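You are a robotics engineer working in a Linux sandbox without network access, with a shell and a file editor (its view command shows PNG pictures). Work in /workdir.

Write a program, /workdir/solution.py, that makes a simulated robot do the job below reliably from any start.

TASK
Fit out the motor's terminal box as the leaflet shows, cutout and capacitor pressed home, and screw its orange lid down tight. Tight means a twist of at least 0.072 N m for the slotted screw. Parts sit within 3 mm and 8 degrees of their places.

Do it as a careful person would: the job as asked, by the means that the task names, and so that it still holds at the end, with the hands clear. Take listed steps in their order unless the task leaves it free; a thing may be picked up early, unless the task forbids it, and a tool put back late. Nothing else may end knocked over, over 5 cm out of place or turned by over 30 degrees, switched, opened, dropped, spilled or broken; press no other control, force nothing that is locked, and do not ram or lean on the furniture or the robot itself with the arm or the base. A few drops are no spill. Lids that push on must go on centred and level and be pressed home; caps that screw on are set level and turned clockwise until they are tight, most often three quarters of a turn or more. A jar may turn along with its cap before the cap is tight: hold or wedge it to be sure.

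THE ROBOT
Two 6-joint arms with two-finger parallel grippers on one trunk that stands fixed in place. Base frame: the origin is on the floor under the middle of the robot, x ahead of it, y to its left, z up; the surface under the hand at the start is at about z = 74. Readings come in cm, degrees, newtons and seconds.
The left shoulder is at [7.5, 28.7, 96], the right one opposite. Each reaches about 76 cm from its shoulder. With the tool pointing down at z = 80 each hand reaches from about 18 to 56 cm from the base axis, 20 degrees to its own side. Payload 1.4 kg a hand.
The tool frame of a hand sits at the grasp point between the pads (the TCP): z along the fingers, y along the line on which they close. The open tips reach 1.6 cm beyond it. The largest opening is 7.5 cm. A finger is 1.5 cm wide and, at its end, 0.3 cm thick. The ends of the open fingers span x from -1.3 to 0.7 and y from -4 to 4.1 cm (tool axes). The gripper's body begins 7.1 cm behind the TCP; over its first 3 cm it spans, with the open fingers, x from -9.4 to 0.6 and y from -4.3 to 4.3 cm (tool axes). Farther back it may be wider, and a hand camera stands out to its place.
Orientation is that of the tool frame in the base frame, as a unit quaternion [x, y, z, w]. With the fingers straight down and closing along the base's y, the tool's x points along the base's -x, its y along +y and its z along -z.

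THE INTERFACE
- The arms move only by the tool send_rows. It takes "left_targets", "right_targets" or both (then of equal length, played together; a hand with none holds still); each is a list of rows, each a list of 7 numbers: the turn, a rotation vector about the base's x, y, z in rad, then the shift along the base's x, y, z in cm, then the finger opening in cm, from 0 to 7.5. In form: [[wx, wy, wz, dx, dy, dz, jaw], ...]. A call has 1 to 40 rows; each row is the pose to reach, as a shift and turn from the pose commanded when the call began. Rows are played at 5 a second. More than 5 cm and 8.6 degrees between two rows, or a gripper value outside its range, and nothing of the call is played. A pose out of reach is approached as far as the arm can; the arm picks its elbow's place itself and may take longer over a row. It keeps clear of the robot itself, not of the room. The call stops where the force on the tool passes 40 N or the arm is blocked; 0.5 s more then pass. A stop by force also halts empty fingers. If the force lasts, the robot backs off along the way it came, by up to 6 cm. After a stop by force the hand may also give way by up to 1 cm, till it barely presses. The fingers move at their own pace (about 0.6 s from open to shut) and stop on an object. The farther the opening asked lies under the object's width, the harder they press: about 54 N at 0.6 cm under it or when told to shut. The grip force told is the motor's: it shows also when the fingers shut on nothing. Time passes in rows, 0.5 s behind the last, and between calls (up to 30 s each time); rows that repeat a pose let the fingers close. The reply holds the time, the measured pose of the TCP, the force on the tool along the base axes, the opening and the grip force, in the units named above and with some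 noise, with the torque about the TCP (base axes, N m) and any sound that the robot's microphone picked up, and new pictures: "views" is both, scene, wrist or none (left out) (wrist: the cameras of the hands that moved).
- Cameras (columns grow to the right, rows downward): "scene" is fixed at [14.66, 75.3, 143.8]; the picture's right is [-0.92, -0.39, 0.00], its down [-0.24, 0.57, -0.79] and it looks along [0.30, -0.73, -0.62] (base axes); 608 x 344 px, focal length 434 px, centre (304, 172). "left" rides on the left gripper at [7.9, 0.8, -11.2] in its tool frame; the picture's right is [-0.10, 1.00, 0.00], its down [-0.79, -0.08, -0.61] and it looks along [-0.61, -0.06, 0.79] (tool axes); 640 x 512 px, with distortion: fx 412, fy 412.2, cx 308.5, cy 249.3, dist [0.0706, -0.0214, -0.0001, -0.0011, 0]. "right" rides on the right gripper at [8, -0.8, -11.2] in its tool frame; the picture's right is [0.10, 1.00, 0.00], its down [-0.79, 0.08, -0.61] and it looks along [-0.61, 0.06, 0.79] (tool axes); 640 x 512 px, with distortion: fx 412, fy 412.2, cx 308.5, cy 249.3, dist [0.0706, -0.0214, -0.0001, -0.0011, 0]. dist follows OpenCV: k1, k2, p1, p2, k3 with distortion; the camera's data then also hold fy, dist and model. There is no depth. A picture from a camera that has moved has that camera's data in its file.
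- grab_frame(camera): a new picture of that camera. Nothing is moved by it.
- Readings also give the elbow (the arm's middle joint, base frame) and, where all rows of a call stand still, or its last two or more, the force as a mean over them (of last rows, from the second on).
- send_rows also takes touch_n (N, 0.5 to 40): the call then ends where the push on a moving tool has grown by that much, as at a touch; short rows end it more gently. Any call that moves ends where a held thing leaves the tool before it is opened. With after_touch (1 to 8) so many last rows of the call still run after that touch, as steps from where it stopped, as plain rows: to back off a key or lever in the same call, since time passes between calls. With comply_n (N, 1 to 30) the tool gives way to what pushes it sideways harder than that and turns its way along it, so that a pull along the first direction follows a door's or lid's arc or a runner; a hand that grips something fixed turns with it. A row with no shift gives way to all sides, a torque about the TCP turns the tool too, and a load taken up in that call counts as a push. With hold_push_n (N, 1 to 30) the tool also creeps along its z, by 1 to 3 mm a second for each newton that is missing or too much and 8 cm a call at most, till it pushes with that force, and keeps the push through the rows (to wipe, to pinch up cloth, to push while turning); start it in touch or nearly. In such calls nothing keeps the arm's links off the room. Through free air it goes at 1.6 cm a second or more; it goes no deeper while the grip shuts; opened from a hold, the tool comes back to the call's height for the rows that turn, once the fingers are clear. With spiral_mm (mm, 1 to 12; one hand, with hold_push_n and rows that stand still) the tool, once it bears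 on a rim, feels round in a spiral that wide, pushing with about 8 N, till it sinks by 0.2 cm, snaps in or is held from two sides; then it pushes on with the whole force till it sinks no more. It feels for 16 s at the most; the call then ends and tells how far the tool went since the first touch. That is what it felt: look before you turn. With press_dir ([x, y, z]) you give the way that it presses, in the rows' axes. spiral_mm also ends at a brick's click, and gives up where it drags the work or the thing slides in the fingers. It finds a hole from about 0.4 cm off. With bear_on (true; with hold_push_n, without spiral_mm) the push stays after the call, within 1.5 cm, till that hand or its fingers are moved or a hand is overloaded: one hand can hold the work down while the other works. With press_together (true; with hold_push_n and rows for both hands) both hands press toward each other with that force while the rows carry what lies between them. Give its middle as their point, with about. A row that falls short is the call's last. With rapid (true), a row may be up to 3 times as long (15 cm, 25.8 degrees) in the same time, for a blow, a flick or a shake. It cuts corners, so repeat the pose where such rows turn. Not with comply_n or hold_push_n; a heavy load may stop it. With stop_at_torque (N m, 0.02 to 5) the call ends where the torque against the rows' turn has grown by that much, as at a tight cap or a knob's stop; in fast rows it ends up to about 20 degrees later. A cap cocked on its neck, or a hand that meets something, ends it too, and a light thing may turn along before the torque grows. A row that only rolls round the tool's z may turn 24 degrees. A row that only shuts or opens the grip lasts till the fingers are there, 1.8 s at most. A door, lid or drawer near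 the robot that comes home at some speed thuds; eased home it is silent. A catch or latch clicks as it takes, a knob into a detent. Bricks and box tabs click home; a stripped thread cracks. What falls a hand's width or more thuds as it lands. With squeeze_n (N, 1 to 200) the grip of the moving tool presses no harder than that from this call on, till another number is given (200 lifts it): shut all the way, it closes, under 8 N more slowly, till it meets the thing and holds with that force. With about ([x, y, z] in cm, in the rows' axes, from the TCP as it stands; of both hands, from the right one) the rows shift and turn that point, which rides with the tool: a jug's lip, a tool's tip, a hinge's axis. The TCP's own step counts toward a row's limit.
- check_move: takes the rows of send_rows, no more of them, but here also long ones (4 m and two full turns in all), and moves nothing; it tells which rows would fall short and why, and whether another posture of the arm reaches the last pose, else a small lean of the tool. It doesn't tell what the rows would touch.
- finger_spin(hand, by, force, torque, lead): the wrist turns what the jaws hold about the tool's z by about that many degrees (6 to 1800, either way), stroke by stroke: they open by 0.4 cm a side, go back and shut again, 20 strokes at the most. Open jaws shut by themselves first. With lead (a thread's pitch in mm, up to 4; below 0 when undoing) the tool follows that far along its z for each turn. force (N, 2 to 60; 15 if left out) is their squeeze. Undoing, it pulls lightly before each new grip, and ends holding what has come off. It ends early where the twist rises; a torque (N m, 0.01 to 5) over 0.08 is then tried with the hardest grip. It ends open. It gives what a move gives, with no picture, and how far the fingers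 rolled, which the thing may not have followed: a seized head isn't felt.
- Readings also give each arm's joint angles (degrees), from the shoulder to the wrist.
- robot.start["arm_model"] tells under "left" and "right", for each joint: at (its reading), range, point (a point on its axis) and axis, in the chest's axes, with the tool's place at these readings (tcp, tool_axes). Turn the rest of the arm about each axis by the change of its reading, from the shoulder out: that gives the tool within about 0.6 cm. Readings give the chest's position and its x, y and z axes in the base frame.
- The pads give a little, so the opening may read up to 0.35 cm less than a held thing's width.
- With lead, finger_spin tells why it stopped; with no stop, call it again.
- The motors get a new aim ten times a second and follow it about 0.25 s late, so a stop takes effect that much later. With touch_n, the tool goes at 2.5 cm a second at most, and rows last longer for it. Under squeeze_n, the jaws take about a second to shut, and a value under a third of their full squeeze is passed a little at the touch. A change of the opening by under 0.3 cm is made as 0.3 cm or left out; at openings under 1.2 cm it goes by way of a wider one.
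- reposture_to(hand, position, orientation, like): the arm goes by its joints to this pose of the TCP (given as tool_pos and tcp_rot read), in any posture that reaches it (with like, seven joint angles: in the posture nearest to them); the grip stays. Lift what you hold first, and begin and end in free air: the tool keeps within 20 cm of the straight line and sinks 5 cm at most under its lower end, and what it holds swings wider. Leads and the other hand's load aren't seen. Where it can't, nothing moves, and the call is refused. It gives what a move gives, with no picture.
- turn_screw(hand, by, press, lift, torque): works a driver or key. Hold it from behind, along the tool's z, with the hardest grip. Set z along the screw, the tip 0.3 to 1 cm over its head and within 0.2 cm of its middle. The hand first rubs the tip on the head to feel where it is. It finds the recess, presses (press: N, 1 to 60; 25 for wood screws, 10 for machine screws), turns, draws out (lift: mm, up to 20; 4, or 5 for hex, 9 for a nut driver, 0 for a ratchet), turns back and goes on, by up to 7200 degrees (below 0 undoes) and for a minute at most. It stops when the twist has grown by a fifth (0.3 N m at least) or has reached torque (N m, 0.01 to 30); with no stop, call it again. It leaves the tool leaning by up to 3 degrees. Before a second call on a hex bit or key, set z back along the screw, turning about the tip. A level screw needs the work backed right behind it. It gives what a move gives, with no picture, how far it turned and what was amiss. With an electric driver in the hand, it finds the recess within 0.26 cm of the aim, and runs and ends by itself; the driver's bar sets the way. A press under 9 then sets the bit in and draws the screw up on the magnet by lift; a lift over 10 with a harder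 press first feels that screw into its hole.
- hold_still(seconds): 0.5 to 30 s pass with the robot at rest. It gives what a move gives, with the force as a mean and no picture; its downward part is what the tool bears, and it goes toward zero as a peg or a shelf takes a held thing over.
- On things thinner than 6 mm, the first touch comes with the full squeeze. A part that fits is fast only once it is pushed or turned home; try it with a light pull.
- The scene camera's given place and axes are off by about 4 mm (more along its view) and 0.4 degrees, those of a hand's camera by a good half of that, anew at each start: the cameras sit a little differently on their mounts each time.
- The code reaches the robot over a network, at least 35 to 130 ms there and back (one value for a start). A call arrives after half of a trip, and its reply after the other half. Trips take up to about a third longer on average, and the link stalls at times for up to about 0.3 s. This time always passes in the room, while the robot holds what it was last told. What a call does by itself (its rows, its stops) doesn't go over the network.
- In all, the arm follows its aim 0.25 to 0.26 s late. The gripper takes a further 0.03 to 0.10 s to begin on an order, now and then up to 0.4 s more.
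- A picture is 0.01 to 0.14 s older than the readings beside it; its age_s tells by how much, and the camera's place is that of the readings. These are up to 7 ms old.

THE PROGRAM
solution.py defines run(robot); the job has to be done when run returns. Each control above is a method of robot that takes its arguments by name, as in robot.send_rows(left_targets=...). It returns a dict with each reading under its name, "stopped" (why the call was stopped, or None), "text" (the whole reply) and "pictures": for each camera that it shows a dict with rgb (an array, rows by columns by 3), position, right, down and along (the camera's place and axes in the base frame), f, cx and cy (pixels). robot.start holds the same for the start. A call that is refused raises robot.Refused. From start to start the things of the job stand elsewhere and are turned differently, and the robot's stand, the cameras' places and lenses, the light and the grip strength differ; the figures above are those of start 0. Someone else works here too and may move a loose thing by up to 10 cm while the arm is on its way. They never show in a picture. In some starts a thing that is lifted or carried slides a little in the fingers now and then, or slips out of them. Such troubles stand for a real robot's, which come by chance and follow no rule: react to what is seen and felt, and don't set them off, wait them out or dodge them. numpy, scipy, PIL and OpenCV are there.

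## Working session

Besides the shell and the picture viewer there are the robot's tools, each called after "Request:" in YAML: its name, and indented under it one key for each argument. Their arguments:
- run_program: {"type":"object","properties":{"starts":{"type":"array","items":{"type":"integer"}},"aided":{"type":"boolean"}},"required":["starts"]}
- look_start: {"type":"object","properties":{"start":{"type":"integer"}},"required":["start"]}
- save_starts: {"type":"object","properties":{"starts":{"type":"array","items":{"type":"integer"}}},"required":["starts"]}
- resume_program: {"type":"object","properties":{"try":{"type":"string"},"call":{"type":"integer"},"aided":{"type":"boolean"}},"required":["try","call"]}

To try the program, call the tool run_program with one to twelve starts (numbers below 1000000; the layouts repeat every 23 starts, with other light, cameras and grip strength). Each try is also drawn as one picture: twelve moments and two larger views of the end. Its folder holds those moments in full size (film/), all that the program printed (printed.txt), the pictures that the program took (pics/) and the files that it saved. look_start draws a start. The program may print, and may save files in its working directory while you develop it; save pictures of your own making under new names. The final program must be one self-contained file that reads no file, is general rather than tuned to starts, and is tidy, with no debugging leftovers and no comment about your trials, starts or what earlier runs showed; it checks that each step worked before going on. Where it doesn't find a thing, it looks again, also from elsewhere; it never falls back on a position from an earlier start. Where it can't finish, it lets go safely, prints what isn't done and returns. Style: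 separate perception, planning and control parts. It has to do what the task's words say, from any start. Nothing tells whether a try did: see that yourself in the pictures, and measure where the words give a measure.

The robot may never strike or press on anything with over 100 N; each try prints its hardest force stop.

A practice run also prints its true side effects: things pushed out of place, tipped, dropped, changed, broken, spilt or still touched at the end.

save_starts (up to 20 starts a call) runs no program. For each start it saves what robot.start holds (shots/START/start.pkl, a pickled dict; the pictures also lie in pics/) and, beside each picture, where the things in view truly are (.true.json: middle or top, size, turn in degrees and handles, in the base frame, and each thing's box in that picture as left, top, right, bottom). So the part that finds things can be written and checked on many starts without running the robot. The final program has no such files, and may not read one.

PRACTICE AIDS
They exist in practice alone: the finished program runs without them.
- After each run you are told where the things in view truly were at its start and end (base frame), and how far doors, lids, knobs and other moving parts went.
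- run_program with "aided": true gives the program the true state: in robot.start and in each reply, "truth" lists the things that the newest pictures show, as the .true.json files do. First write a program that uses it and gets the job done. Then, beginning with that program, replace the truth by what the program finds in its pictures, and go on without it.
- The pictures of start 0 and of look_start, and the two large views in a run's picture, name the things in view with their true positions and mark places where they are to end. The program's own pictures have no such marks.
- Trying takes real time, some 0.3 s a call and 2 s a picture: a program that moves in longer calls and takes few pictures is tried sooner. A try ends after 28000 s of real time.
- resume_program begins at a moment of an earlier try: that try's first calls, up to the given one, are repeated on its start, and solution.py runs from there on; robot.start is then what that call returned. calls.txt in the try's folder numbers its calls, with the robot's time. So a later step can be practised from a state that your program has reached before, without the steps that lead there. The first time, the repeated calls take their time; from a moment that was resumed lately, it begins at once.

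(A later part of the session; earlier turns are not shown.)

View /workdir/tmp/a.png

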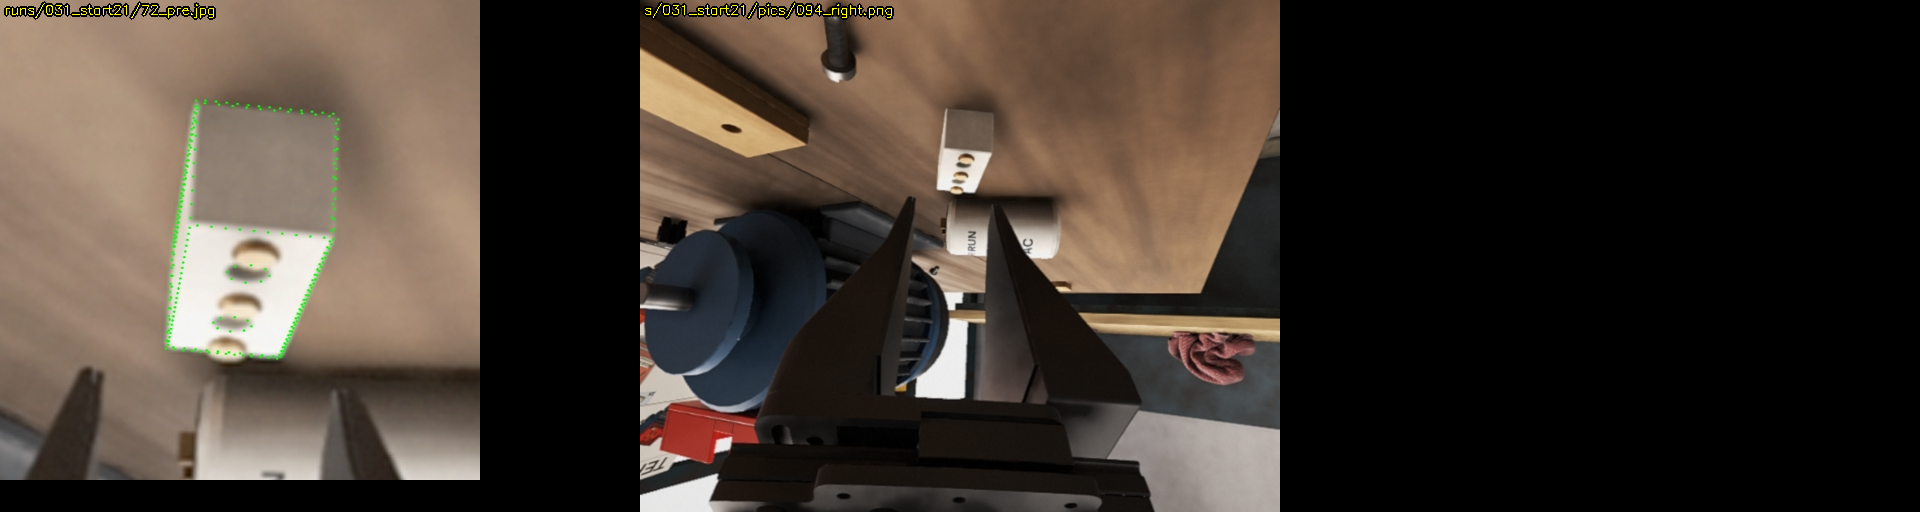

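```bash
cd /workdir; ls; ls dev src; wc -l src/*.py; cat src/10_geometry.py src/20_shapes.py src/25_parts.py
```

```text
dev
pics
runs
shots
solution.py
src
start0
tmp
tools
dev:
__pycache__
akin.py
boxobs.py
caldbg.py
edge.py
errfit.py
errfit2.py
ex.py
exp1.py
exp10.py
exp11.py
exp12.py
exp2.py
exp3.py
exp4.py
exp5.py
exp6.py
exp7.py
exp8.py
exp9.py
findtest.py
fingerfit.py
fitbox.py
fric.py
harness.py
kin.py
lib.py
measure.py
mounts.py
plantest.py
run1.py
s6.py
sv.py
vis0.py

src:
10_geometry.py
20_shapes.py
25_parts.py
30_vision.py
35_finding.py
37_bench.py
40_planning.py
50_control.py
60_job.py
  176 src/10_geometry.py
  176 src/20_shapes.py
   64 src/25_parts.py
  195 src/30_vision.py
  134 src/35_finding.py
  246 src/37_bench.py
  382 src/40_planning.py
  111 src/50_control.py
  192 src/60_job.py
 1676 total
import copy
import functools

import cv2
import numpy as np
from scipy import ndimage
from scipy.optimize import least_squares, linear_sum_assignment
from scipy.spatial import ConvexHull
from scipy.spatial.transform import Rotation

# ======================================================================================
# Geometry. Lengths are in cm; poses are 4 x 4 matrices.
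# ======================================================================================

HANDS = ("left", "right")
DOWN = np.diag([-1.0, 1.0, -1.0])
X, Y, Z = np.eye(3)
TABLE_Z = 74.0


def axis_turn(axis, angle):
    """Rotation matrices about a coordinate axis, for an angle or an array of them (rad)."""
    angle = np.asarray(angle, float)
    out = np.zeros(angle.shape + (3, 3))
    i, j = (axis + 1) % 3, (axis + 2) % 3
    out[..., axis, axis] = 1
    out[..., i, i] = out[..., j, j] = np.cos(angle)
    out[..., j, i] = np.sin(angle)
    out[..., i, j] = -np.sin(angle)
    return out


def rx(degrees):
    return axis_turn(0, np.radians(degrees))


def ry(degrees):
    return axis_turn(1, np.radians(degrees))


def rz(degrees):
    return axis_turn(2, np.radians(degrees))


def exp_rot(vector):
    return cv2.Rodrigues(np.asarray(vector, float))[0]


def log_rot(matrix):
    return Rotation.from_matrix(matrix).as_rotvec()


def frame(rot=np.eye(3), pos=(0, 0, 0)):
    rot, pos = np.asarray(rot, float), np.asarray(pos, float)
    out = np.zeros(np.broadcast_shapes(rot.shape[:-2], pos.shape[:-1]) + (4, 4))
    out[..., :3, :3] = rot
    out[..., :3, 3] = pos
    out[..., 3, 3] = 1
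    return out


def shift(x=0.0, y=0.0, z=0.0):
    return frame(pos=(x, y, z))


def inverse(pose):
    rot = np.swapaxes(pose[..., :3, :3], -1, -2)
    return frame(rot, -(rot @ pose[..., :3, 3:])[..., 0])


def apply(pose, points):
    return np.asarray(points, float) @ np.swapaxes(pose[..., :3, :3], -1, -2) + pose[..., None, :3, 3]


def twist(pose):
    """A pose as six numbers: its rotation vector, then its position."""
    return np.r_[log_rot(pose[:3, :3]), pose[:3, 3]]


def from_twist(values):
    return frame(exp_rot(values[:3]), values[3:6])


def angle_between(pose_a, pose_b):
    cosine = (np.sum(pose_a[..., :3, :3] * pose_b[..., :3, :3], axis=(-1, -2)) - 1) / 2
    return np.degrees(np.arccos(np.clip(cosine, -1, 1)))


def heading(vector):
    return np.degrees(np.arctan2(vector[1], vector[0]))


def wrap(degrees, period=360.0):
    return (degrees + period / 2) % period - period / 2


def unit(vector):
    return vector / (np.linalg.norm(vector, axis=-1, keepdims=True) + 1e-12)


def first(items):
    return items[0]


def nearest_rotation(matrix):
    u, _, vt = np.linalg.svd(matrix)
    return u @ vt


# ======================================================================================
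# Kinematics of an arm. Joints: base turn, shoulder, elbow, wrist pitch, wrist yaw, roll.
# ======================================================================================

ARM_BASE = {"left": np.array([6.0, 30.0, 96.0]), "right": np.array([6.0, -30.0, 96.0])}
SHOULDER_OUT, UPPER_ARM, WRIST_LINK = 2.0, 26.4, 7.41
FOREARM = np.array([-6.0, 0.0, 24.5])
WRIST_TO_TCP = np.array([4.4, 0.0, 16.62])
JOINT_LOW = np.radians([-145.0, -80.0, 20.0, -88.0, -88.0, -118.0])
JOINT_HIGH = np.radians([145.0, 118.0, 175.0, 88.0, 88.0, 118.0])
JOINT_STIFFNESS = np.array([80.0, 80.0, 80.0, 10.0, 10.0, 10.0])


class Arm:
    """An arm's model: the readings' own, or one corrected by a shift of the base and offsets of the joints."""

    def __init__(self, name, base_shift=np.zeros(3), offsets=np.zeros(6)):
        self.name, self.base, self.offsets = name, ARM_BASE[name] + base_shift, offsets

    def chain(self, q):
        """The tool's pose, the joints' axes and a point on each, for one or many postures."""
        q = np.asarray(q, float)
        base = axis_turn(2, q[..., 0])
        shoulder = self.base + base[..., :, 0] * SHOULDER_OUT
        elbow = shoulder + (base @ axis_turn(1, q[..., 1]))[..., :, 2] * UPPER_ARM
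        pitch_joint = elbow + base @ axis_turn(1, q[..., 1] + q[..., 2]) @ FOREARM
        pitched = base @ axis_turn(1, q[..., 1] + q[..., 2] + q[..., 3] - np.pi)
        wrist = pitch_joint - pitched[..., :, 2] * WRIST_LINK
        yawed = pitched @ axis_turn(0, q[..., 4])
        rot = yawed @ axis_turn(2, q[..., 5]) @ DOWN
        side = base[..., :, 1]
        axes = np.stack([base[..., :, 2], side, side, side, pitched[..., :, 0], yawed[..., :, 2]], -2)
        points = np.stack([self.base + 0 * wrist, shoulder, elbow, pitch_joint, wrist, wrist], -2)
        return frame(rot, wrist + rot @ WRIST_TO_TCP), axes, points

    def forward(self, q):
        return self.chain(q)[0]

    def jacobian(self, q):
        """Rows: the tool's turn (rad), then the TCP's shift (cm), for each joint."""
        tool, axes, points = self.chain(q)
        return np.vstack([axes.T, np.cross(axes, tool[:3, 3] - points).T])

    def solve(self, tool):
        """Elbow-up joint angles for one or many tool poses; the elbow is straight where out of reach."""
        rot = tool[..., :3, :3]
        wrist = tool[..., :3, 3] - rot @ WRIST_TO_TCP - self.base
        turn = np.arctan2(wrist[..., 1], wrist[..., 0])
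        local = axis_turn(2, -turn) @ rot @ DOWN
        pitch = np.arctan2(local[..., 0, 2], local[..., 2, 2])
        out = np.hypot(wrist[..., 0], wrist[..., 1]) - SHOULDER_OUT + WRIST_LINK * np.sin(pitch)
        up = wrist[..., 2] + WRIST_LINK * np.cos(pitch)
        fore = np.linalg.norm(FOREARM)
        bend = np.arccos(np.clip((out**2 + up**2 - UPPER_ARM**2 - fore**2) / (2 * UPPER_ARM * fore), -1, 1))
        shoulder = np.arctan2(out, up) - np.arctan2(fore * np.sin(bend), UPPER_ARM + fore * np.cos(bend))
        elbow = bend + np.arctan2(-FOREARM[0], FOREARM[2])
        yaw = -np.arcsin(np.clip(local[..., 1, 2], -1, 1))
        roll = np.arctan2(local[..., 1, 0], local[..., 1, 1])
        return np.stack([turn, shoulder, elbow, pitch + np.pi - shoulder - elbow, yaw, roll], -1)

    def limits(self):
        return JOINT_LOW + np.maximum(self.offsets, 0), JOINT_HIGH + np.minimum(self.offsets, 0)

    def room(self, q):
        """Degrees left to the nearest joint limit; negative where the posture is impossible."""
        low, high = self.limits()
        return np.degrees(np.minimum(q - low, high - q).min(-1))


# ======================================================================================
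# Shapes of the things, as unions of convex solids with some sharp inner edges.
# ======================================================================================


def cuboid(x0, x1, y0, y1, z0, z1):
    return np.array([(x, y, z) for x in (x0, x1) for y in (y0, y1) for z in (z0, z1)], float)


def rod(axis, centre, *sections, sides=24):
    """A body of revolution about a coordinate axis; each section is (place along it, radius)."""
    angle = np.arange(sides) * 2 * np.pi / sides
    rings = [np.c_[np.full(sides, at), r * np.cos(angle), r * np.sin(angle)] for at, r in sections]
    return np.roll(np.vstack(rings), axis, axis=1) + centre


def line(a, b, spacing=0.35):
    """Samples of a straight edge; each row is a point and the edge's direction."""
    a, b = np.array(a, float), np.array(b, float)
    count = max(2, int(np.linalg.norm(b - a) / spacing))
    along = (np.arange(count)[:, None] + 0.5) / count
    return np.c_[a + along * (b - a), np.tile(unit(b - a), (count, 1))]


def outline(corners, spacing=0.35):
    return np.vstack([line(a, b, spacing) for a, b in zip(corners, np.roll(corners, -1, 0))])


def rectangle(x, y, z, half_x, half_y, spacing=0.35):
    signs = np.array([(-1, -1, 0), (1, -1, 0), (1, 1, 0), (-1, 1, 0)])
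    return outline(signs * (half_x, half_y, 0) + (x, y, z), spacing)


def cuboid_edges(half_x, half_y, z0, z1, spacing=0.2):
    posts = [line((i * half_x, j * half_y, z0), (i * half_x, j * half_y, z1), spacing) for i, j in CORNERS]
    return np.vstack(posts + [rectangle(0, 0, z, half_x, half_y, spacing) for z in (z0, z1)])


def circle(x, y, z, radius, count=10):
    angle = np.arange(count) * 2 * np.pi / count
    cos, sin = np.cos(angle), np.sin(angle)
    return np.c_[x + radius * cos, y + radius * sin, np.full(count, z), -sin, cos, 0 * cos]


class Shape:
    def __init__(self, solids, edges=(), spacing=0.15):
        self.solids = [np.asarray(s, float) for s in solids]
        self.faces = [np.unique(ConvexHull(s).equations.round(6), axis=0) for s in self.solids]
        self.edges = np.vstack(edges) if len(edges) else np.zeros((0, 6))
        self.points = np.vstack(self.solids)
        self.spacing = spacing

    def hides(self, points, eye, skin=0.03):
        """Which points (own frame) lie inside or behind this shape, seen from the eye."""
        ray = eye - points
        length = np.linalg.norm(ray, axis=1)
        ray = ray / length[:, None]
        hidden = np.zeros(len(points), bool)
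        for faces in self.faces:
            slope = ray @ faces[:, :3].T
            reach = -(points @ faces[:, :3].T + faces[:, 3] + skin) / np.where(slope == 0, 1e-12, slope)
            enter = np.where(slope < 0, reach, 0).max(1)
            hidden |= np.maximum(enter, 0) < np.minimum(np.where(slope >= 0, reach, np.inf).min(1), length)
        return hidden


CORNERS = ((-1, -1), (-1, 1), (1, -1), (1, 1))

# The box's frame: origin in the middle of the rim, y along the motor's shaft towards the fan, z up.
BOX_X, BOX_Y, BOX_WALL, BOX_HEIGHT, BOX_FLOOR = 5.2, 6.4, 0.3, 2.7, -2.1
RIM_Z = TABLE_Z + 14.6
HOLES = np.array([(4.3 * i, 5.5 * j, 0.0) for i, j in CORNERS])
NOTCH_HALF, NOTCH_DEPTH = 0.75, 1.6
SOCKET = np.array([-3.0, -2.7, -1.5])
PEGS, PEG_HEIGHT = np.array([-3.0, 2.2, BOX_FLOOR]), 1.0
CLIPS = np.array([0.8, 0.0, -1.9])


def box_shape():
    a, b, wall, low = BOX_X, BOX_Y, BOX_WALL, -BOX_HEIGHT
    solids = [
        cuboid(-a, a, -b, b, low, BOX_FLOOR),
        cuboid(-a, wall - a, -b, b, low, 0),
        cuboid(a - wall, a, -b, b, low, 0),
        cuboid(-a, a, b - wall, b, low, 0),
        cuboid(-a, -NOTCH_HALF, -b, wall - b, low, 0),
        cuboid(NOTCH_HALF, a, -b, wall - b, low, 0),
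        cuboid(-a, a, -b, wall - b, low, -NOTCH_DEPTH),
    ]
    edges = [line((-a, b, 0), (a, b, 0)), line((-3.8, b - wall, 0), (3.8, b - wall, 0))]
    edges += [rectangle(*SOCKET, 0.9, 1.1, 0.25)]
    for s in (-1, 1):
        edges += [line((s * a, -b, 0), (s * a, b, 0)), line((s * (a - wall), -5, 0), (s * (a - wall), 5, 0))]
        edges += [line((s * 1.2, -b, 0), (s * a, -b, 0)), line((s * 1.2, wall - b, 0), (s * 3.8, wall - b, 0))]
        edges += [circle(SOCKET[0], SOCKET[1] + s * 0.5, SOCKET[2], 0.2, 8)]
        edges += [circle(PEGS[0], PEGS[1] + s * 0.8, PEGS[2] + PEG_HEIGHT, 0.2, 8)]
        for side in (1.0, 1.8):
            edges += [line((CLIPS[0] - 1.2, s * side, CLIPS[2]), (CLIPS[0] + 1.2, s * side, CLIPS[2]))]
    for x, y, _ in HOLES:
        edges += [circle(x, y, -0.05, 0.6, 14), circle(x, y, -0.05, 0.26)]
    return Shape(solids, edges, 0.4)


MOTOR_FOOT = cuboid(-6.5, 6.5, -5.5, 5.5, -14.6, -13.8)


def motor_shape():
    barrel = rod(1, (0, 0, -8.3), (-9.6, 3.6), (-7, 5.7), (7, 5.7), (10, 5.0), sides=16)
    shaft = rod(1, (0, 0, -8.3), (-11.8, 0.8), (-9, 0.8), sides=8)
    return Shape([barrel, shaft, cuboid(-BOX_X, BOX_X, -BOX_Y, BOX_Y, -4, 0), MOTOR_FOOT])


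BOX, MOTOR = box_shape(), motor_shape()
PLATFORM = Shape([cuboid(-8, 17, -42, 42, 85.5, 89.5)])

# A finger in the tool's frame: z, then the x of its two edges and its thickness at that z.
FINGER = np.array([(1.5, -0.52, 0.57, 0.25), (0.1, -1.85, 0.6, 0.49), (-1.3, -3.06, 0.6, 0.75), (-5.0, -5.7, 0.6, 2.3)])
FINGER_ROOT = np.array([FINGER[-1], (-7.1, -9.2, 0.7, 2.7)])
TIP_Z, FULL_OPENING = FINGER[0, 0], 7.5
CAMERA_MOUNT = {
    "left": frame(exp_rot(np.radians([-28.45, -31.37, 91.75])), (7.96, 0.81, -11.21)),
    "right": frame(exp_rot(np.radians([-30.59, -27.74, 81.07])), (7.96, -0.81, -11.21)),
}


def finger_shape(opening, sections=FINGER):
    def corners(side, z, back, front, thickness):
        return [(x, side * (opening / 2 + y), z) for x in (back, front) for y in (max(0, -0.03 * z), thickness)]

    pairs = list(zip(sections[:-1], sections[1:]))
    return Shape([corners(side, *a) + corners(side, *b) for side in (-1, 1) for a, b in pairs], spacing=0.12)


def brick(half_x, half_y, half_z):
    return cuboid(-half_x, half_x, -half_y, half_y, -half_z, half_z)


def block_shape():
    holes = [circle(0, y, 0.75, 0.25, 8) for y in (-0.8, 0.8)]
    return Shape([brick(0.8, 1.9, 0.75)], [cuboid_edges(0.78, 1.88, -0.73, 0.73, 0.15)] + holes, 0.12)


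def cutout_shape():
    pins = [rod(2, (0, y, 0), (-1.22, 0.11), (-1.18, 0.145), (-0.68, 0.145), sides=12) for y in (-0.5, 0.5)]
    return Shape([brick(0.8, 1.0, 0.68)] + pins, [cuboid_edges(0.78, 0.98, -0.66, 0.66, 0.12)], 0.1)


def grommet_shape():
    flanges = [cuboid(-1.05, 1.05, s * 0.2, s * 0.7, -0.94, 0.94) for s in (-1, 1)]
    core = [cuboid(-0.71, 0.71, -0.2, 0.2, -0.64, 0.94), rod(1, (0, 0, 0.15), (-0.8, 0.5), (0.8, 0.5))]
    half = np.array([(1.05, -0.7), (1.05, -0.2), (0.71, -0.2), (0.71, 0.2), (1.05, 0.2), (1.05, 0.7)])
    return Shape(flanges + core, [outline(np.c_[np.vstack([half, -half]), np.full(12, 0.94)], 0.1)], 0.1)


def capacitor_shape():
    return Shape([rod(1, (0, 0, 0), (-2.7, 1.35), (-2.6, 1.45), (2.55, 1.45), (2.7, 1.3), sides=48)], [], 0.12)


LID_PLATE, LID_TOP, LID_LIP, HOOD_X, HOOD_Y = 0.35, 3.0, 0.4, 2.85, 4.45


def lid_shape():
    hood = [cuboid(cut - HOOD_X, HOOD_X - cut, cut - HOOD_Y, HOOD_Y - cut, 0, LID_TOP - 0.09 + cut) for cut in (0, 0.09)]
    solids = [cuboid(-BOX_X, BOX_X, -BOX_Y, BOX_Y, 0, LID_PLATE), np.vstack(hood)]
    return Shape(solids, [circle(x, y, LID_PLATE, 0.29, 12) for x, y, _ in HOLES], 0.3)


HEAD_RADIUS, HEAD_HEIGHT, SHANK_RADIUS, SHANK_LENGTH = 0.46, 0.33, 0.25, 1.46


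def screw_shape():
    head = rod(2, (0, 0, 0), (0, HEAD_RADIUS), (HEAD_HEIGHT - 0.05, HEAD_RADIUS), (HEAD_HEIGHT, HEAD_RADIUS - 0.05))
    shank = rod(2, (0, 0, 0), (-SHANK_LENGTH, 0.19), (0.07 - SHANK_LENGTH, SHANK_RADIUS), (0, SHANK_RADIUS))
    return Shape([head, shank], [], 0.07)


# ======================================================================================
# The parts: how they rest, how they are held and where they belong in the box's frame.
# ======================================================================================

FLAT_RESTS = [np.eye(3), ry(90), rx(90), rx(180)]


class Part:
    """A hold is (closing axis, width, points of the part that may lie between the pads); a mark is
    (point, normal, colour); areas bound the part's size in a picture, in square cm."""

    def __init__(self, name, shape, areas, marks, rests, holds, pads, seat, turns=(0, 180), feet=0.0):
        self.name, self.shape, self.areas, self.marks, self.holds, self.pads = name, shape, areas, marks, holds, pads
        self.rests = [frame(r, (0, 0, TABLE_Z + feet - (shape.points @ r[2]).min())) for r in rests]
        self.seats = [frame(rz(turn), seat) for turn in turns]
        self.low, self.high = shape.points.min(0), shape.points.max(0)
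        self.radius = np.linalg.norm(self.high - self.low) / 2

    def resting(self, rest, place, yaw):
        return frame(rz(yaw), (place[0], place[1], 0)) @ self.rests[rest]

    def yaw_range(self, rest):
        """After how many degrees about the vertical the resting part looks the same."""
        return 180 if len(self.seats) > 1 and abs(self.rests[rest][2, 2]) > 0.9 else 360


def face_marks(half, top, others, places):
    """Marks on the six faces of a brick; those along its y have several."""
    marks = [(side * half[1] * Y, side * Y, others) for side in (-1, 1)]
    for normal, colour in ((Z, top), (-Z, others), (X, others), (-X, others)):
        marks += [(normal * half + y * Y, normal, colour) for y in places]
    return marks


def capacitor_marks():
    marks = [(1.45 * ry(turn) @ Z + y * Y, ry(turn) @ Z, "white") for turn in (-60, 0, 60) for y in (-2, 2)]
    for side, colour in ((-1, "black"), (1, "white")):
        marks += [((x, 2.7 * side, z), side * Y, colour) for x in (-0.15, 0.15) for z in (-0.6, -0.3, 0)]
    return marks


SMALL_PADS = [(-0.15, 0.75), (0.0, 1.05), (0.1, 1.3)]
BLOCK = Part("terminal block", block_shape(), (3, 14), face_marks((0.8, 1.9, 0.75), "brass", "white", (-1.42, 0, 1.42)),
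             FLAT_RESTS, [(Y, 3.8, [(0, 0, 0)]), (X, 1.6, [(0, 0, 0)]), (Z, 1.5, [(0, 0, 0)])],
             SMALL_PADS, PEGS + (0, 0, 0.75))
CUTOUT = Part("thermal cutout", cutout_shape(), (1.6, 8), face_marks((0.8, 1.0, 0.68), "white", "black", (-0.4, 0, 0.4)),
              FLAT_RESTS, [(Y, 2.0, [(0, 0, 0.1)]), (X, 1.6, [(0, 0, 0.1)])],
              SMALL_PADS, SOCKET + (0, 0, 0.68))
CAPACITOR = Part("capacitor", capacitor_shape(), (7, 30), capacitor_marks(),
                 [np.eye(3)], [(X, 2.9, [(0, 0, 0)]), (Y, 6.2, [(0, -0.4, 0)])],
                 [(-0.1, 0.7), (0.0, 1.0)], CLIPS + (0, 0, 1.45), turns=(0,))
GROMMET = Part("grommet", grommet_shape(), (1.6, 8), face_marks((0.71, 0.7, 0.94), "black", "black", (-0.3, 0, 0.3)),
               FLAT_RESTS, [(Y, 1.4, [(0, 0, 0.1)]), (X, 2.1, [(0, 0, 0.1)])],
               SMALL_PADS, (0, BOX_WALL / 2 - BOX_Y, -0.96))
LID = Part("lid", lid_shape(), (35, 260), [],
           [np.eye(3)], [(X, 2 * HOOD_X, [(0, y, 1.9) for y in (0, -1.5, 1.5)])],
           [(-0.3, 0.5), (0.0, 1.0)], (0, 0, 0), feet=LID_LIP)
SCREW = Part("screw", screw_shape(), (0.25, 2.2), [],
             [ry(81)], [(Y, 2 * HEAD_RADIUS, [(0, 0, HEAD_HEIGHT / 2)])],
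             [(-0.1, 1.25), (0.15, 1.25)], (0, 0, 0), turns=range(0, 360, 10))
FITTINGS = (BLOCK, CUTOUT, CAPACITOR, GROMMET)
PARTS = FITTINGS + (LID, SCREW)
```

```bash
cd /workdir; cat src/30_vision.py src/35_finding.py
```

```text
# ======================================================================================
# Perception: pictures, and fitting shapes to them.
# ======================================================================================


class View:
    """A picture with the camera's pose in the base frame and a mask of what the own hand hides."""

    def __init__(self, picture):
        self.rgb = np.ascontiguousarray(picture["rgb"])
        self.size = np.array(self.rgb.shape[1::-1])
        self.focal = np.array([picture["f"], picture.get("fy", picture["f"])], float)
        self.centre = np.array([picture["cx"], picture["cy"]], float)
        self.dist = np.array(picture.get("dist", np.zeros(5)), float)
        axes = np.array([picture["right"], picture["down"], picture["along"]], float).T
        self.pose = frame(nearest_rotation(axes), picture["position"])
        self.blind = np.zeros(self.rgb.shape[:2], bool)

    @property
    @functools.lru_cache(maxsize=3)
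    def image(self):
        return cv2.GaussianBlur(self.rgb.astype(np.float32), (0, 0), 0.7)

    def lens(self, local):
        """Pixels of points given in the camera's frame."""
        xy = np.clip(local[..., :2] / np.maximum(local[..., 2:], 0.5), -1.6, 1.6)
        x, y = xy[..., 0], xy[..., 1]
        k1, k2, p1, p2, k3 = self.dist
        r2 = x * x + y * y
        radial = 1 + r2 * (k1 + r2 * (k2 + r2 * k3))
        bent = [x * radial + 2 * p1 * x * y + p2 * (r2 + 2 * x * x), y * radial + p1 * (r2 + 2 * y * y) + 2 * p2 * x * y]
        return np.stack(bent, -1) * self.focal + self.centre

    def project(self, points, pose=np.eye(4)):
        return self.lens(apply(inverse(self.pose) @ pose, points))

    def rays(self, pixels):
        pixels = np.asarray(pixels, float).reshape(-1, 2)
        local = np.c_[(pixels - self.centre) / self.focal, np.ones(len(pixels))]
        for _ in range(5):
            local[:, :2] += (pixels - self.lens(local)) / self.focal
        return unit(local @ self.pose[:3, :3].T)

    def on_level(self, pixels, z):
        rays = self.rays(pixels)
        return self.pose[:3, 3] + rays * (z - self.pose[2, 3]) / np.minimum(rays[:, 2:], -1e-3)

    def inside(self, pixels, border=3):
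        return np.all((pixels > border) & (pixels < self.size - 1 - border), axis=-1)

    def lookup(self, mask, pixels):
        at = np.clip(np.round(pixels).astype(int), 0, self.size - 1)
        return mask[at[..., 1], at[..., 0]]

    def sees(self, pixels, border=3):
        return self.inside(pixels, border) & ~self.lookup(self.blind, pixels)

    def paint(self, shape, pose, grow=0):
        """The mask that a shape covers."""
        mask = np.zeros(self.rgb.shape[:2], np.uint8)
        for solid in shape.solids:
            fill_hull(mask, self.project(solid, pose))
        return grown(mask, grow)


def fill_hull(mask, pixels):
    hull = cv2.convexHull(pixels.astype(np.float32))
    cv2.fillConvexPoly(mask, np.round(hull * 16).astype(np.int32), 1, shift=4)


def grown(mask, pixels):
    """A mask widened by so many pixels, or narrowed if the number is negative."""
    if pixels == 0:
        return mask > 0
    disc = cv2.getStructuringElement(cv2.MORPH_ELLIPSE, (2 * abs(pixels) + 1,) * 2)
    return (cv2.dilate if pixels > 0 else cv2.erode)(mask.astype(np.uint8), disc) > 0


def sample(image, pixels):
    at = np.asarray(pixels, np.float32)
    return cv2.remap(image, at[..., 0], at[..., 1], cv2.INTER_LINEAR, borderMode=cv2.BORDER_REPLICATE)


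def silhouette(view, shape, pose):
    """Samples of the shape's outer contour, directed so that their normals point outwards."""
    hulls, samples = [], []
    for solid in shape.solids:
        flat = view.project(solid, pose)
        order = cv2.convexHull(flat.astype(np.float32), returnPoints=False).ravel()
        hulls.append(flat[order])
        loop = solid[np.r_[order, order[0]]]
        steps = np.diff(loop, axis=0)
        ends = np.r_[0, np.cumsum(np.linalg.norm(steps, axis=1))]
        at = np.arange(shape.spacing / 2, ends[-1], shape.spacing)
        side = np.searchsorted(ends, at) - 1
        along = unit(steps[side])
        samples.append(np.c_[loop[side] + along * (at - ends[side])[:, None], along])
    samples = np.vstack(samples)
    pixels, normals = pixels_and_normals(view, samples, pose)
    probe = pixels + 1.5 * normals
    free = np.ones(len(samples), bool)
    for hull in hulls:
        steps = np.roll(hull, -1, 0) - hull
        offset = probe[:, None] - hull
        free &= (steps[:, 0] * offset[..., 1] - steps[:, 1] * offset[..., 0]).min(1) < 0
    return samples[free]


def pixels_and_normals(view, samples, pose):
    pixels = view.project(samples[:, :3], pose)
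    along = unit(view.project(samples[:, :3] + 0.01 * samples[:, 3:], pose) - pixels)
    return pixels, along[:, ::-1] * (1, -1)


def find_edges(image, pixels, normals, reach):
    """Offset and strength of the best edge on each normal: any in a colour image, a falling one in a map."""
    steps = np.arange(-reach - 1.5, reach + 1.51, 0.5)
    across = pixels[:, None] + steps[None, :, None] * normals[:, None]
    along = (normals[:, ::-1] * (1, -1))[:, None]
    values = sum(sample(image, across + k * along) for k in (-1, 0, 1)) / 3
    change = values[:, :-2] - values[:, 2:]
    slope = np.linalg.norm(change, axis=2) if image.ndim == 3 else 255 * change
    steps = steps[1:-1]
    peak = (slope[:, 1:-1] >= slope[:, :-2]) & (slope[:, 1:-1] > slope[:, 2:])
    merit = np.where(peak, np.sqrt(np.clip(slope[:, 1:-1], 0, 60)) * np.exp(-((steps[1:-1] / reach) ** 2)), 0)
    best, row = merit.argmax(1) + 1, np.arange(len(pixels))
    before, at, after = slope[row, best - 1], slope[row, best], slope[row, best + 1]
    fine = np.clip(0.5 * (before - after) / np.minimum(before - 2 * at + after, -1e-6), -1, 1)
    return steps[best] + 0.5 * fine, np.where(merit.max(1) > 0, at, 0)


class Fit:
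    """A shape's pose, with what the picture told about it (an information matrix in the shape's axes)."""

    def __init__(self, pose, information=np.zeros((6, 6)), share=0.0, count=0):
        self.pose, self.information, self.share, self.count = pose, information, share, count


def belief(turn, place):
    """An information matrix from uncertainties about three axes (degrees) and along them (cm)."""
    return np.diag(1 / np.r_[np.radians(np.broadcast_to(turn, 3)), np.broadcast_to(place, 3)] ** 2)


def fit_shape(view, shape, pose, prior, reaches, region=None, covered=None, anchor=None):
    """Moves a shape till its edges lie on the picture's, or its contour on that of a region map."""
    anchor = pose if anchor is None else anchor
    image = view.image if region is None else region
    result = Fit(pose)
    for reach in reaches:
        samples = silhouette(view, shape, pose)
        if region is None and len(shape.edges):
            eye = (inverse(pose) @ view.pose)[:3, 3]
            inner = shape.edges[~shape.hides(shape.edges[:, :3], eye)]
            samples = np.vstack([samples, inner])
        pixels, normals = pixels_and_normals(view, samples, pose)
        usable = view.sees(pixels)
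        if covered is not None:
            usable &= ~view.lookup(covered, pixels)
        if usable.sum() < 8:
            return Fit(pose)
        points, pixels, normals = samples[usable, :3], pixels[usable], normals[usable]
        offset, strength = find_edges(image, pixels, normals, reach)
        found, scale = pixels + offset[:, None] * normals, max(0.5, reach / 4)
        for _ in range(4):
            now = view.project(points, pose)
            miss = np.sum((found - now) * normals, 1)
            nudged = [view.project(points, pose @ from_twist(step)) for step in 1e-3 * np.eye(6)]
            slope = np.stack([np.sum((n - now) * normals, 1) for n in nudged], 1) * 1e3
            weight = (strength > 5) * np.minimum(strength / 15, 1) / (1 + (miss / scale) ** 2) / (2 * scale) ** 2
            information = slope.T @ (slope * weight[:, None])
            pull = slope.T @ (weight * miss) - prior @ twist(inverse(anchor) @ pose)
            pose = pose @ from_twist(np.linalg.solve(information + prior, pull))
        good = (strength > 5) & (np.abs(miss) < 2 * scale)
        result = Fit(pose, information, good.mean(), int(good.sum()))
    return result


def redness(view):
    """A soft map of the box's red and the lid's orange."""
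    red, green, blue = np.moveaxis(view.image, 2, 0)
    return np.clip(((red - (green + blue) / 2) / (red + 15) - 0.33) / 0.12, 0, 1)


def best_shift(view, shape, pose, region, reach):
    """The pose moved across the line of sight to where the shape covers the region best."""
    step, pad = 3, reach // 3
    vote = np.where(view.blind, 0, 2 * region - 1).astype(np.float32)[::step, ::step]
    mask = view.paint(shape, pose)[::step, ::step].astype(np.float32)
    score = cv2.matchTemplate(np.pad(vote, pad), mask, cv2.TM_CCORR)
    move = (np.array(cv2.minMaxLoc(score)[3]) - pad) * step
    here = view.project(pose[None, :3, 3])
    before, after = view.rays(np.vstack([here, here + move]))
    return frame(pose[:3, :3], pose[:3, 3] + (after - before) * np.linalg.norm(pose[:3, 3] - view.pose[:3, 3]))


# ======================================================================================
# Perception: calibrating the arms, and finding the box and the parts.
# ======================================================================================

BODY_ROW = 368
ARM_SPREAD = np.r_[np.radians([0.6, 0.6, 0.6, 3.0, 3.0, 3.0]), 0.3, 0.3, 0.2]


def find_mount(views):
    """Where the camera truly sits on its hand, from the outline of the open fingers in several pictures."""
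    view = copy.copy(views[0])
    view.pose, view.blind = CAMERA_MOUNT[view.hand], np.zeros_like(view.blind)
    view.blind[330:] = True
    brightest = np.sort([v.image.mean(2) for v in views], axis=0)[-2:].mean(0)
    darkness = (-np.log(brightest + 12) / 4).astype(np.float32)
    fit = fit_shape(view, finger_shape(FULL_OPENING), np.eye(4), belief(0.15, 0.3), (16, 12, 8, 5, 3, 2, 2), darkness)
    return inverse(fit.pose) @ view.pose if fit.share > 0.6 else view.pose


def locate_box(view, guess, reach=60, covered=None):
    red = redness(view)
    if reach > 16:
        guess = best_shift(view, BOX, guess, red, reach)
    rough = fit_shape(view, BOX, guess, belief(3, 2), (16, 10, 6, 4), red, covered)
    return fit_shape(view, BOX, rough.pose, belief(3, 2), (4, 3, 2, 2), covered=covered)


def socket_whiteness(view, box):
    """How much less red the picture is at the white socket than at the place opposite to it."""
    places = SOCKET + [(x, y, 0) for x in (-0.5, 0.5) for y in (-0.6, 0, 0.6)]
    pixels = np.array([view.project(places * (side, side, 1), box) for side in (1, -1)])
    blue = np.where(view.sees(pixels), sample(view.image, pixels)[..., 2], 0).mean(1)
    return (blue[0] - blue[1]) / (blue.sum() + 30)


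def search_box(view):
    """The score and the pose of the best match of the box anywhere in a picture, but for a half turn."""
    red, green, blue = np.moveaxis(view.image, 2, 0)
    orange = (green - blue) / np.maximum(red - blue, 1)
    region = redness(view) * np.clip((0.3 - orange) / 0.06, 0, 1) * ~view.blind
    vote = np.where(view.blind, 0, 2 * region - 1).astype(np.float32)
    count, labels, stats, centres = cv2.connectedComponentsWithStats(grown(grown(region > 0.5, 3), -3).astype(np.uint8))
    best = (0.0, None)
    for label in range(1, count):
        place = view.on_level(centres[label], RIM_Z - 1)[0] + Z
        scale = view.focal[0] / np.linalg.norm(place - view.pose[:3, 3])
        if 25 < stats[label, cv2.CC_STAT_AREA] / scale**2 < 400 and place[0] > 10 and np.hypot(*place[:2]) < 85:
            doubt = 2 * max(np.median(orange[labels == label]) - 0.15, 0)
            for yaw in range(0, 180, 10):
                score, pose = cover_score(view, BOX, frame(rz(yaw), place), vote, int(5 * scale))
                best = max(best, (score - doubt, pose), key=first)
    return best


def sight_box(view):
    """The box's fit in a picture that shows most of it; else None."""
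    score, pose = search_box(view)
    if score < 0.4:
        return None
    fits = [locate_box(view, pose @ frame(rz(turn)), 0) for turn in (0, 180)]
    fit = max(fits, key=lambda f: f.share + 0.3 * socket_whiteness(view, f.pose))
    return fit if fit.share > 0.6 and fit.count > 130 else None


def calibrate(sightings, box):
    """Both arms' models and the box's pose from sightings: (hand, joints read, box in the tool's frame, fit)."""
    ahead = Arm("left").solve(frame(DOWN, ARM_BASE["left"] + (30, 0, -10)))

    def corrected(name, values):
        plain = Arm(name)
        cancel = (plain.forward(ahead) - plain.forward(ahead + values[:6]))[:3, 3]
        return Arm(name, cancel + values[6:], values[:6])

    def unpack(values):
        arms = {name: corrected(name, v) for name, v in zip(HANDS, values[:18].reshape(2, 9))}
        return arms, box @ frame(rz(values[18]), (*values[19:], 0))

    floor = np.diag(np.r_[[0.003] * 3, [0.08] * 3] ** 2)
    weights = [np.linalg.cholesky(np.linalg.inv(4 * np.linalg.inv(s[3].information) + floor)).T for s in sightings]
    spread = np.r_[ARM_SPREAD, ARM_SPREAD, 20, 10, 10]

    def misses(values):
        arms, pose = unpack(values)
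        seen = [arms[hand].forward(read + arms[hand].offsets) @ relative for hand, read, relative, _ in sightings]
        return np.array([w @ twist(inverse(s) @ pose) for w, s in zip(weights, seen)])

    values, trust = np.zeros(len(spread)), np.ones((len(sightings), 1))
    for _ in range(4):
        values = least_squares(lambda v: np.r_[(trust * misses(v)).ravel(), v / spread], values, x_scale=spread).x
        miss = np.linalg.norm(misses(values), axis=1)
        trust = 1 / np.sqrt(1 + (miss[:, None] / 4) ** 4)
    return *unpack(values), miss


def turned_belief(rot, turn, place):
    """A belief given about other axes, for a thing that is turned by rot against these."""
    both = np.kron(np.eye(2), rot)
    return both.T @ belief(turn, place) @ both


def cover_score(view, shape, pose, region, reach):
    """How well the shape, moved by up to reach pixels, fills a region and no more; and the moved pose."""
    flat = view.project(shape.points, pose)
    ring = int(np.clip(np.sqrt(np.ptp(flat, axis=0).prod()) / 8, 2, 8))
    corner = np.floor(flat.min(0)).astype(int) - ring - 1
    size = np.ceil(flat.max(0)).astype(int) + ring + 2 - corner
    if size.max() > 600:
        return -1.0, pose
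    mask = np.zeros(size[::-1], np.uint8)
    for solid in shape.solids:
        fill_hull(mask, view.project(solid, pose) - corner)
    template = 2 * mask.astype(np.float32) - grown(mask, ring)
    offset = np.float32([[1, 0, reach - corner[0]], [0, 1, reach - corner[1]]])
    window = cv2.warpAffine(region, offset, tuple(int(s) for s in size + 2 * reach), flags=cv2.INTER_NEAREST)
    _, score, _, at = cv2.minMaxLoc(cv2.matchTemplate(window, template, cv2.TM_CCORR))
    here = view.project(pose[None, :3, 3])
    before, after = view.on_level(np.vstack([here, here + np.array(at) - reach]), pose[2, 3])
    return score / np.abs(template).sum(), frame(pose[:3, :3], pose[:3, 3] + after - before)


def match_part(view, part, poses, region, reach):
    """The best of some poses of a resting part, moved by up to reach cm and refined: (score, fit)."""
    vote = np.where(view.blind, 0, 2 * region - 1).astype(np.float32)
    pixels = int(reach * view.focal[0] / np.linalg.norm(poses[0][:3, 3] - view.pose[:3, 3])) + 1
    rough = sorted((cover_score(view, part.shape, pose, vote, pixels) for pose in poses), key=lambda s: -s[0])
    results = []
    for _, pose in rough[:3]:
        prior = turned_belief(pose[:3, :3], (0.7, 0.7, 15), (1, 1, 0.15))
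        fit = fit_shape(view, part.shape, pose, prior, (6, 4, 3), region)
        fit = fit_shape(view, part.shape, fit.pose, prior, (3, 2, 2), anchor=pose)
        results.append((cover_score(view, part.shape, fit.pose, vote, 1)[0], fit))
    return max(results, key=lambda r: r[0] + 0.3 * r[1].share)
```

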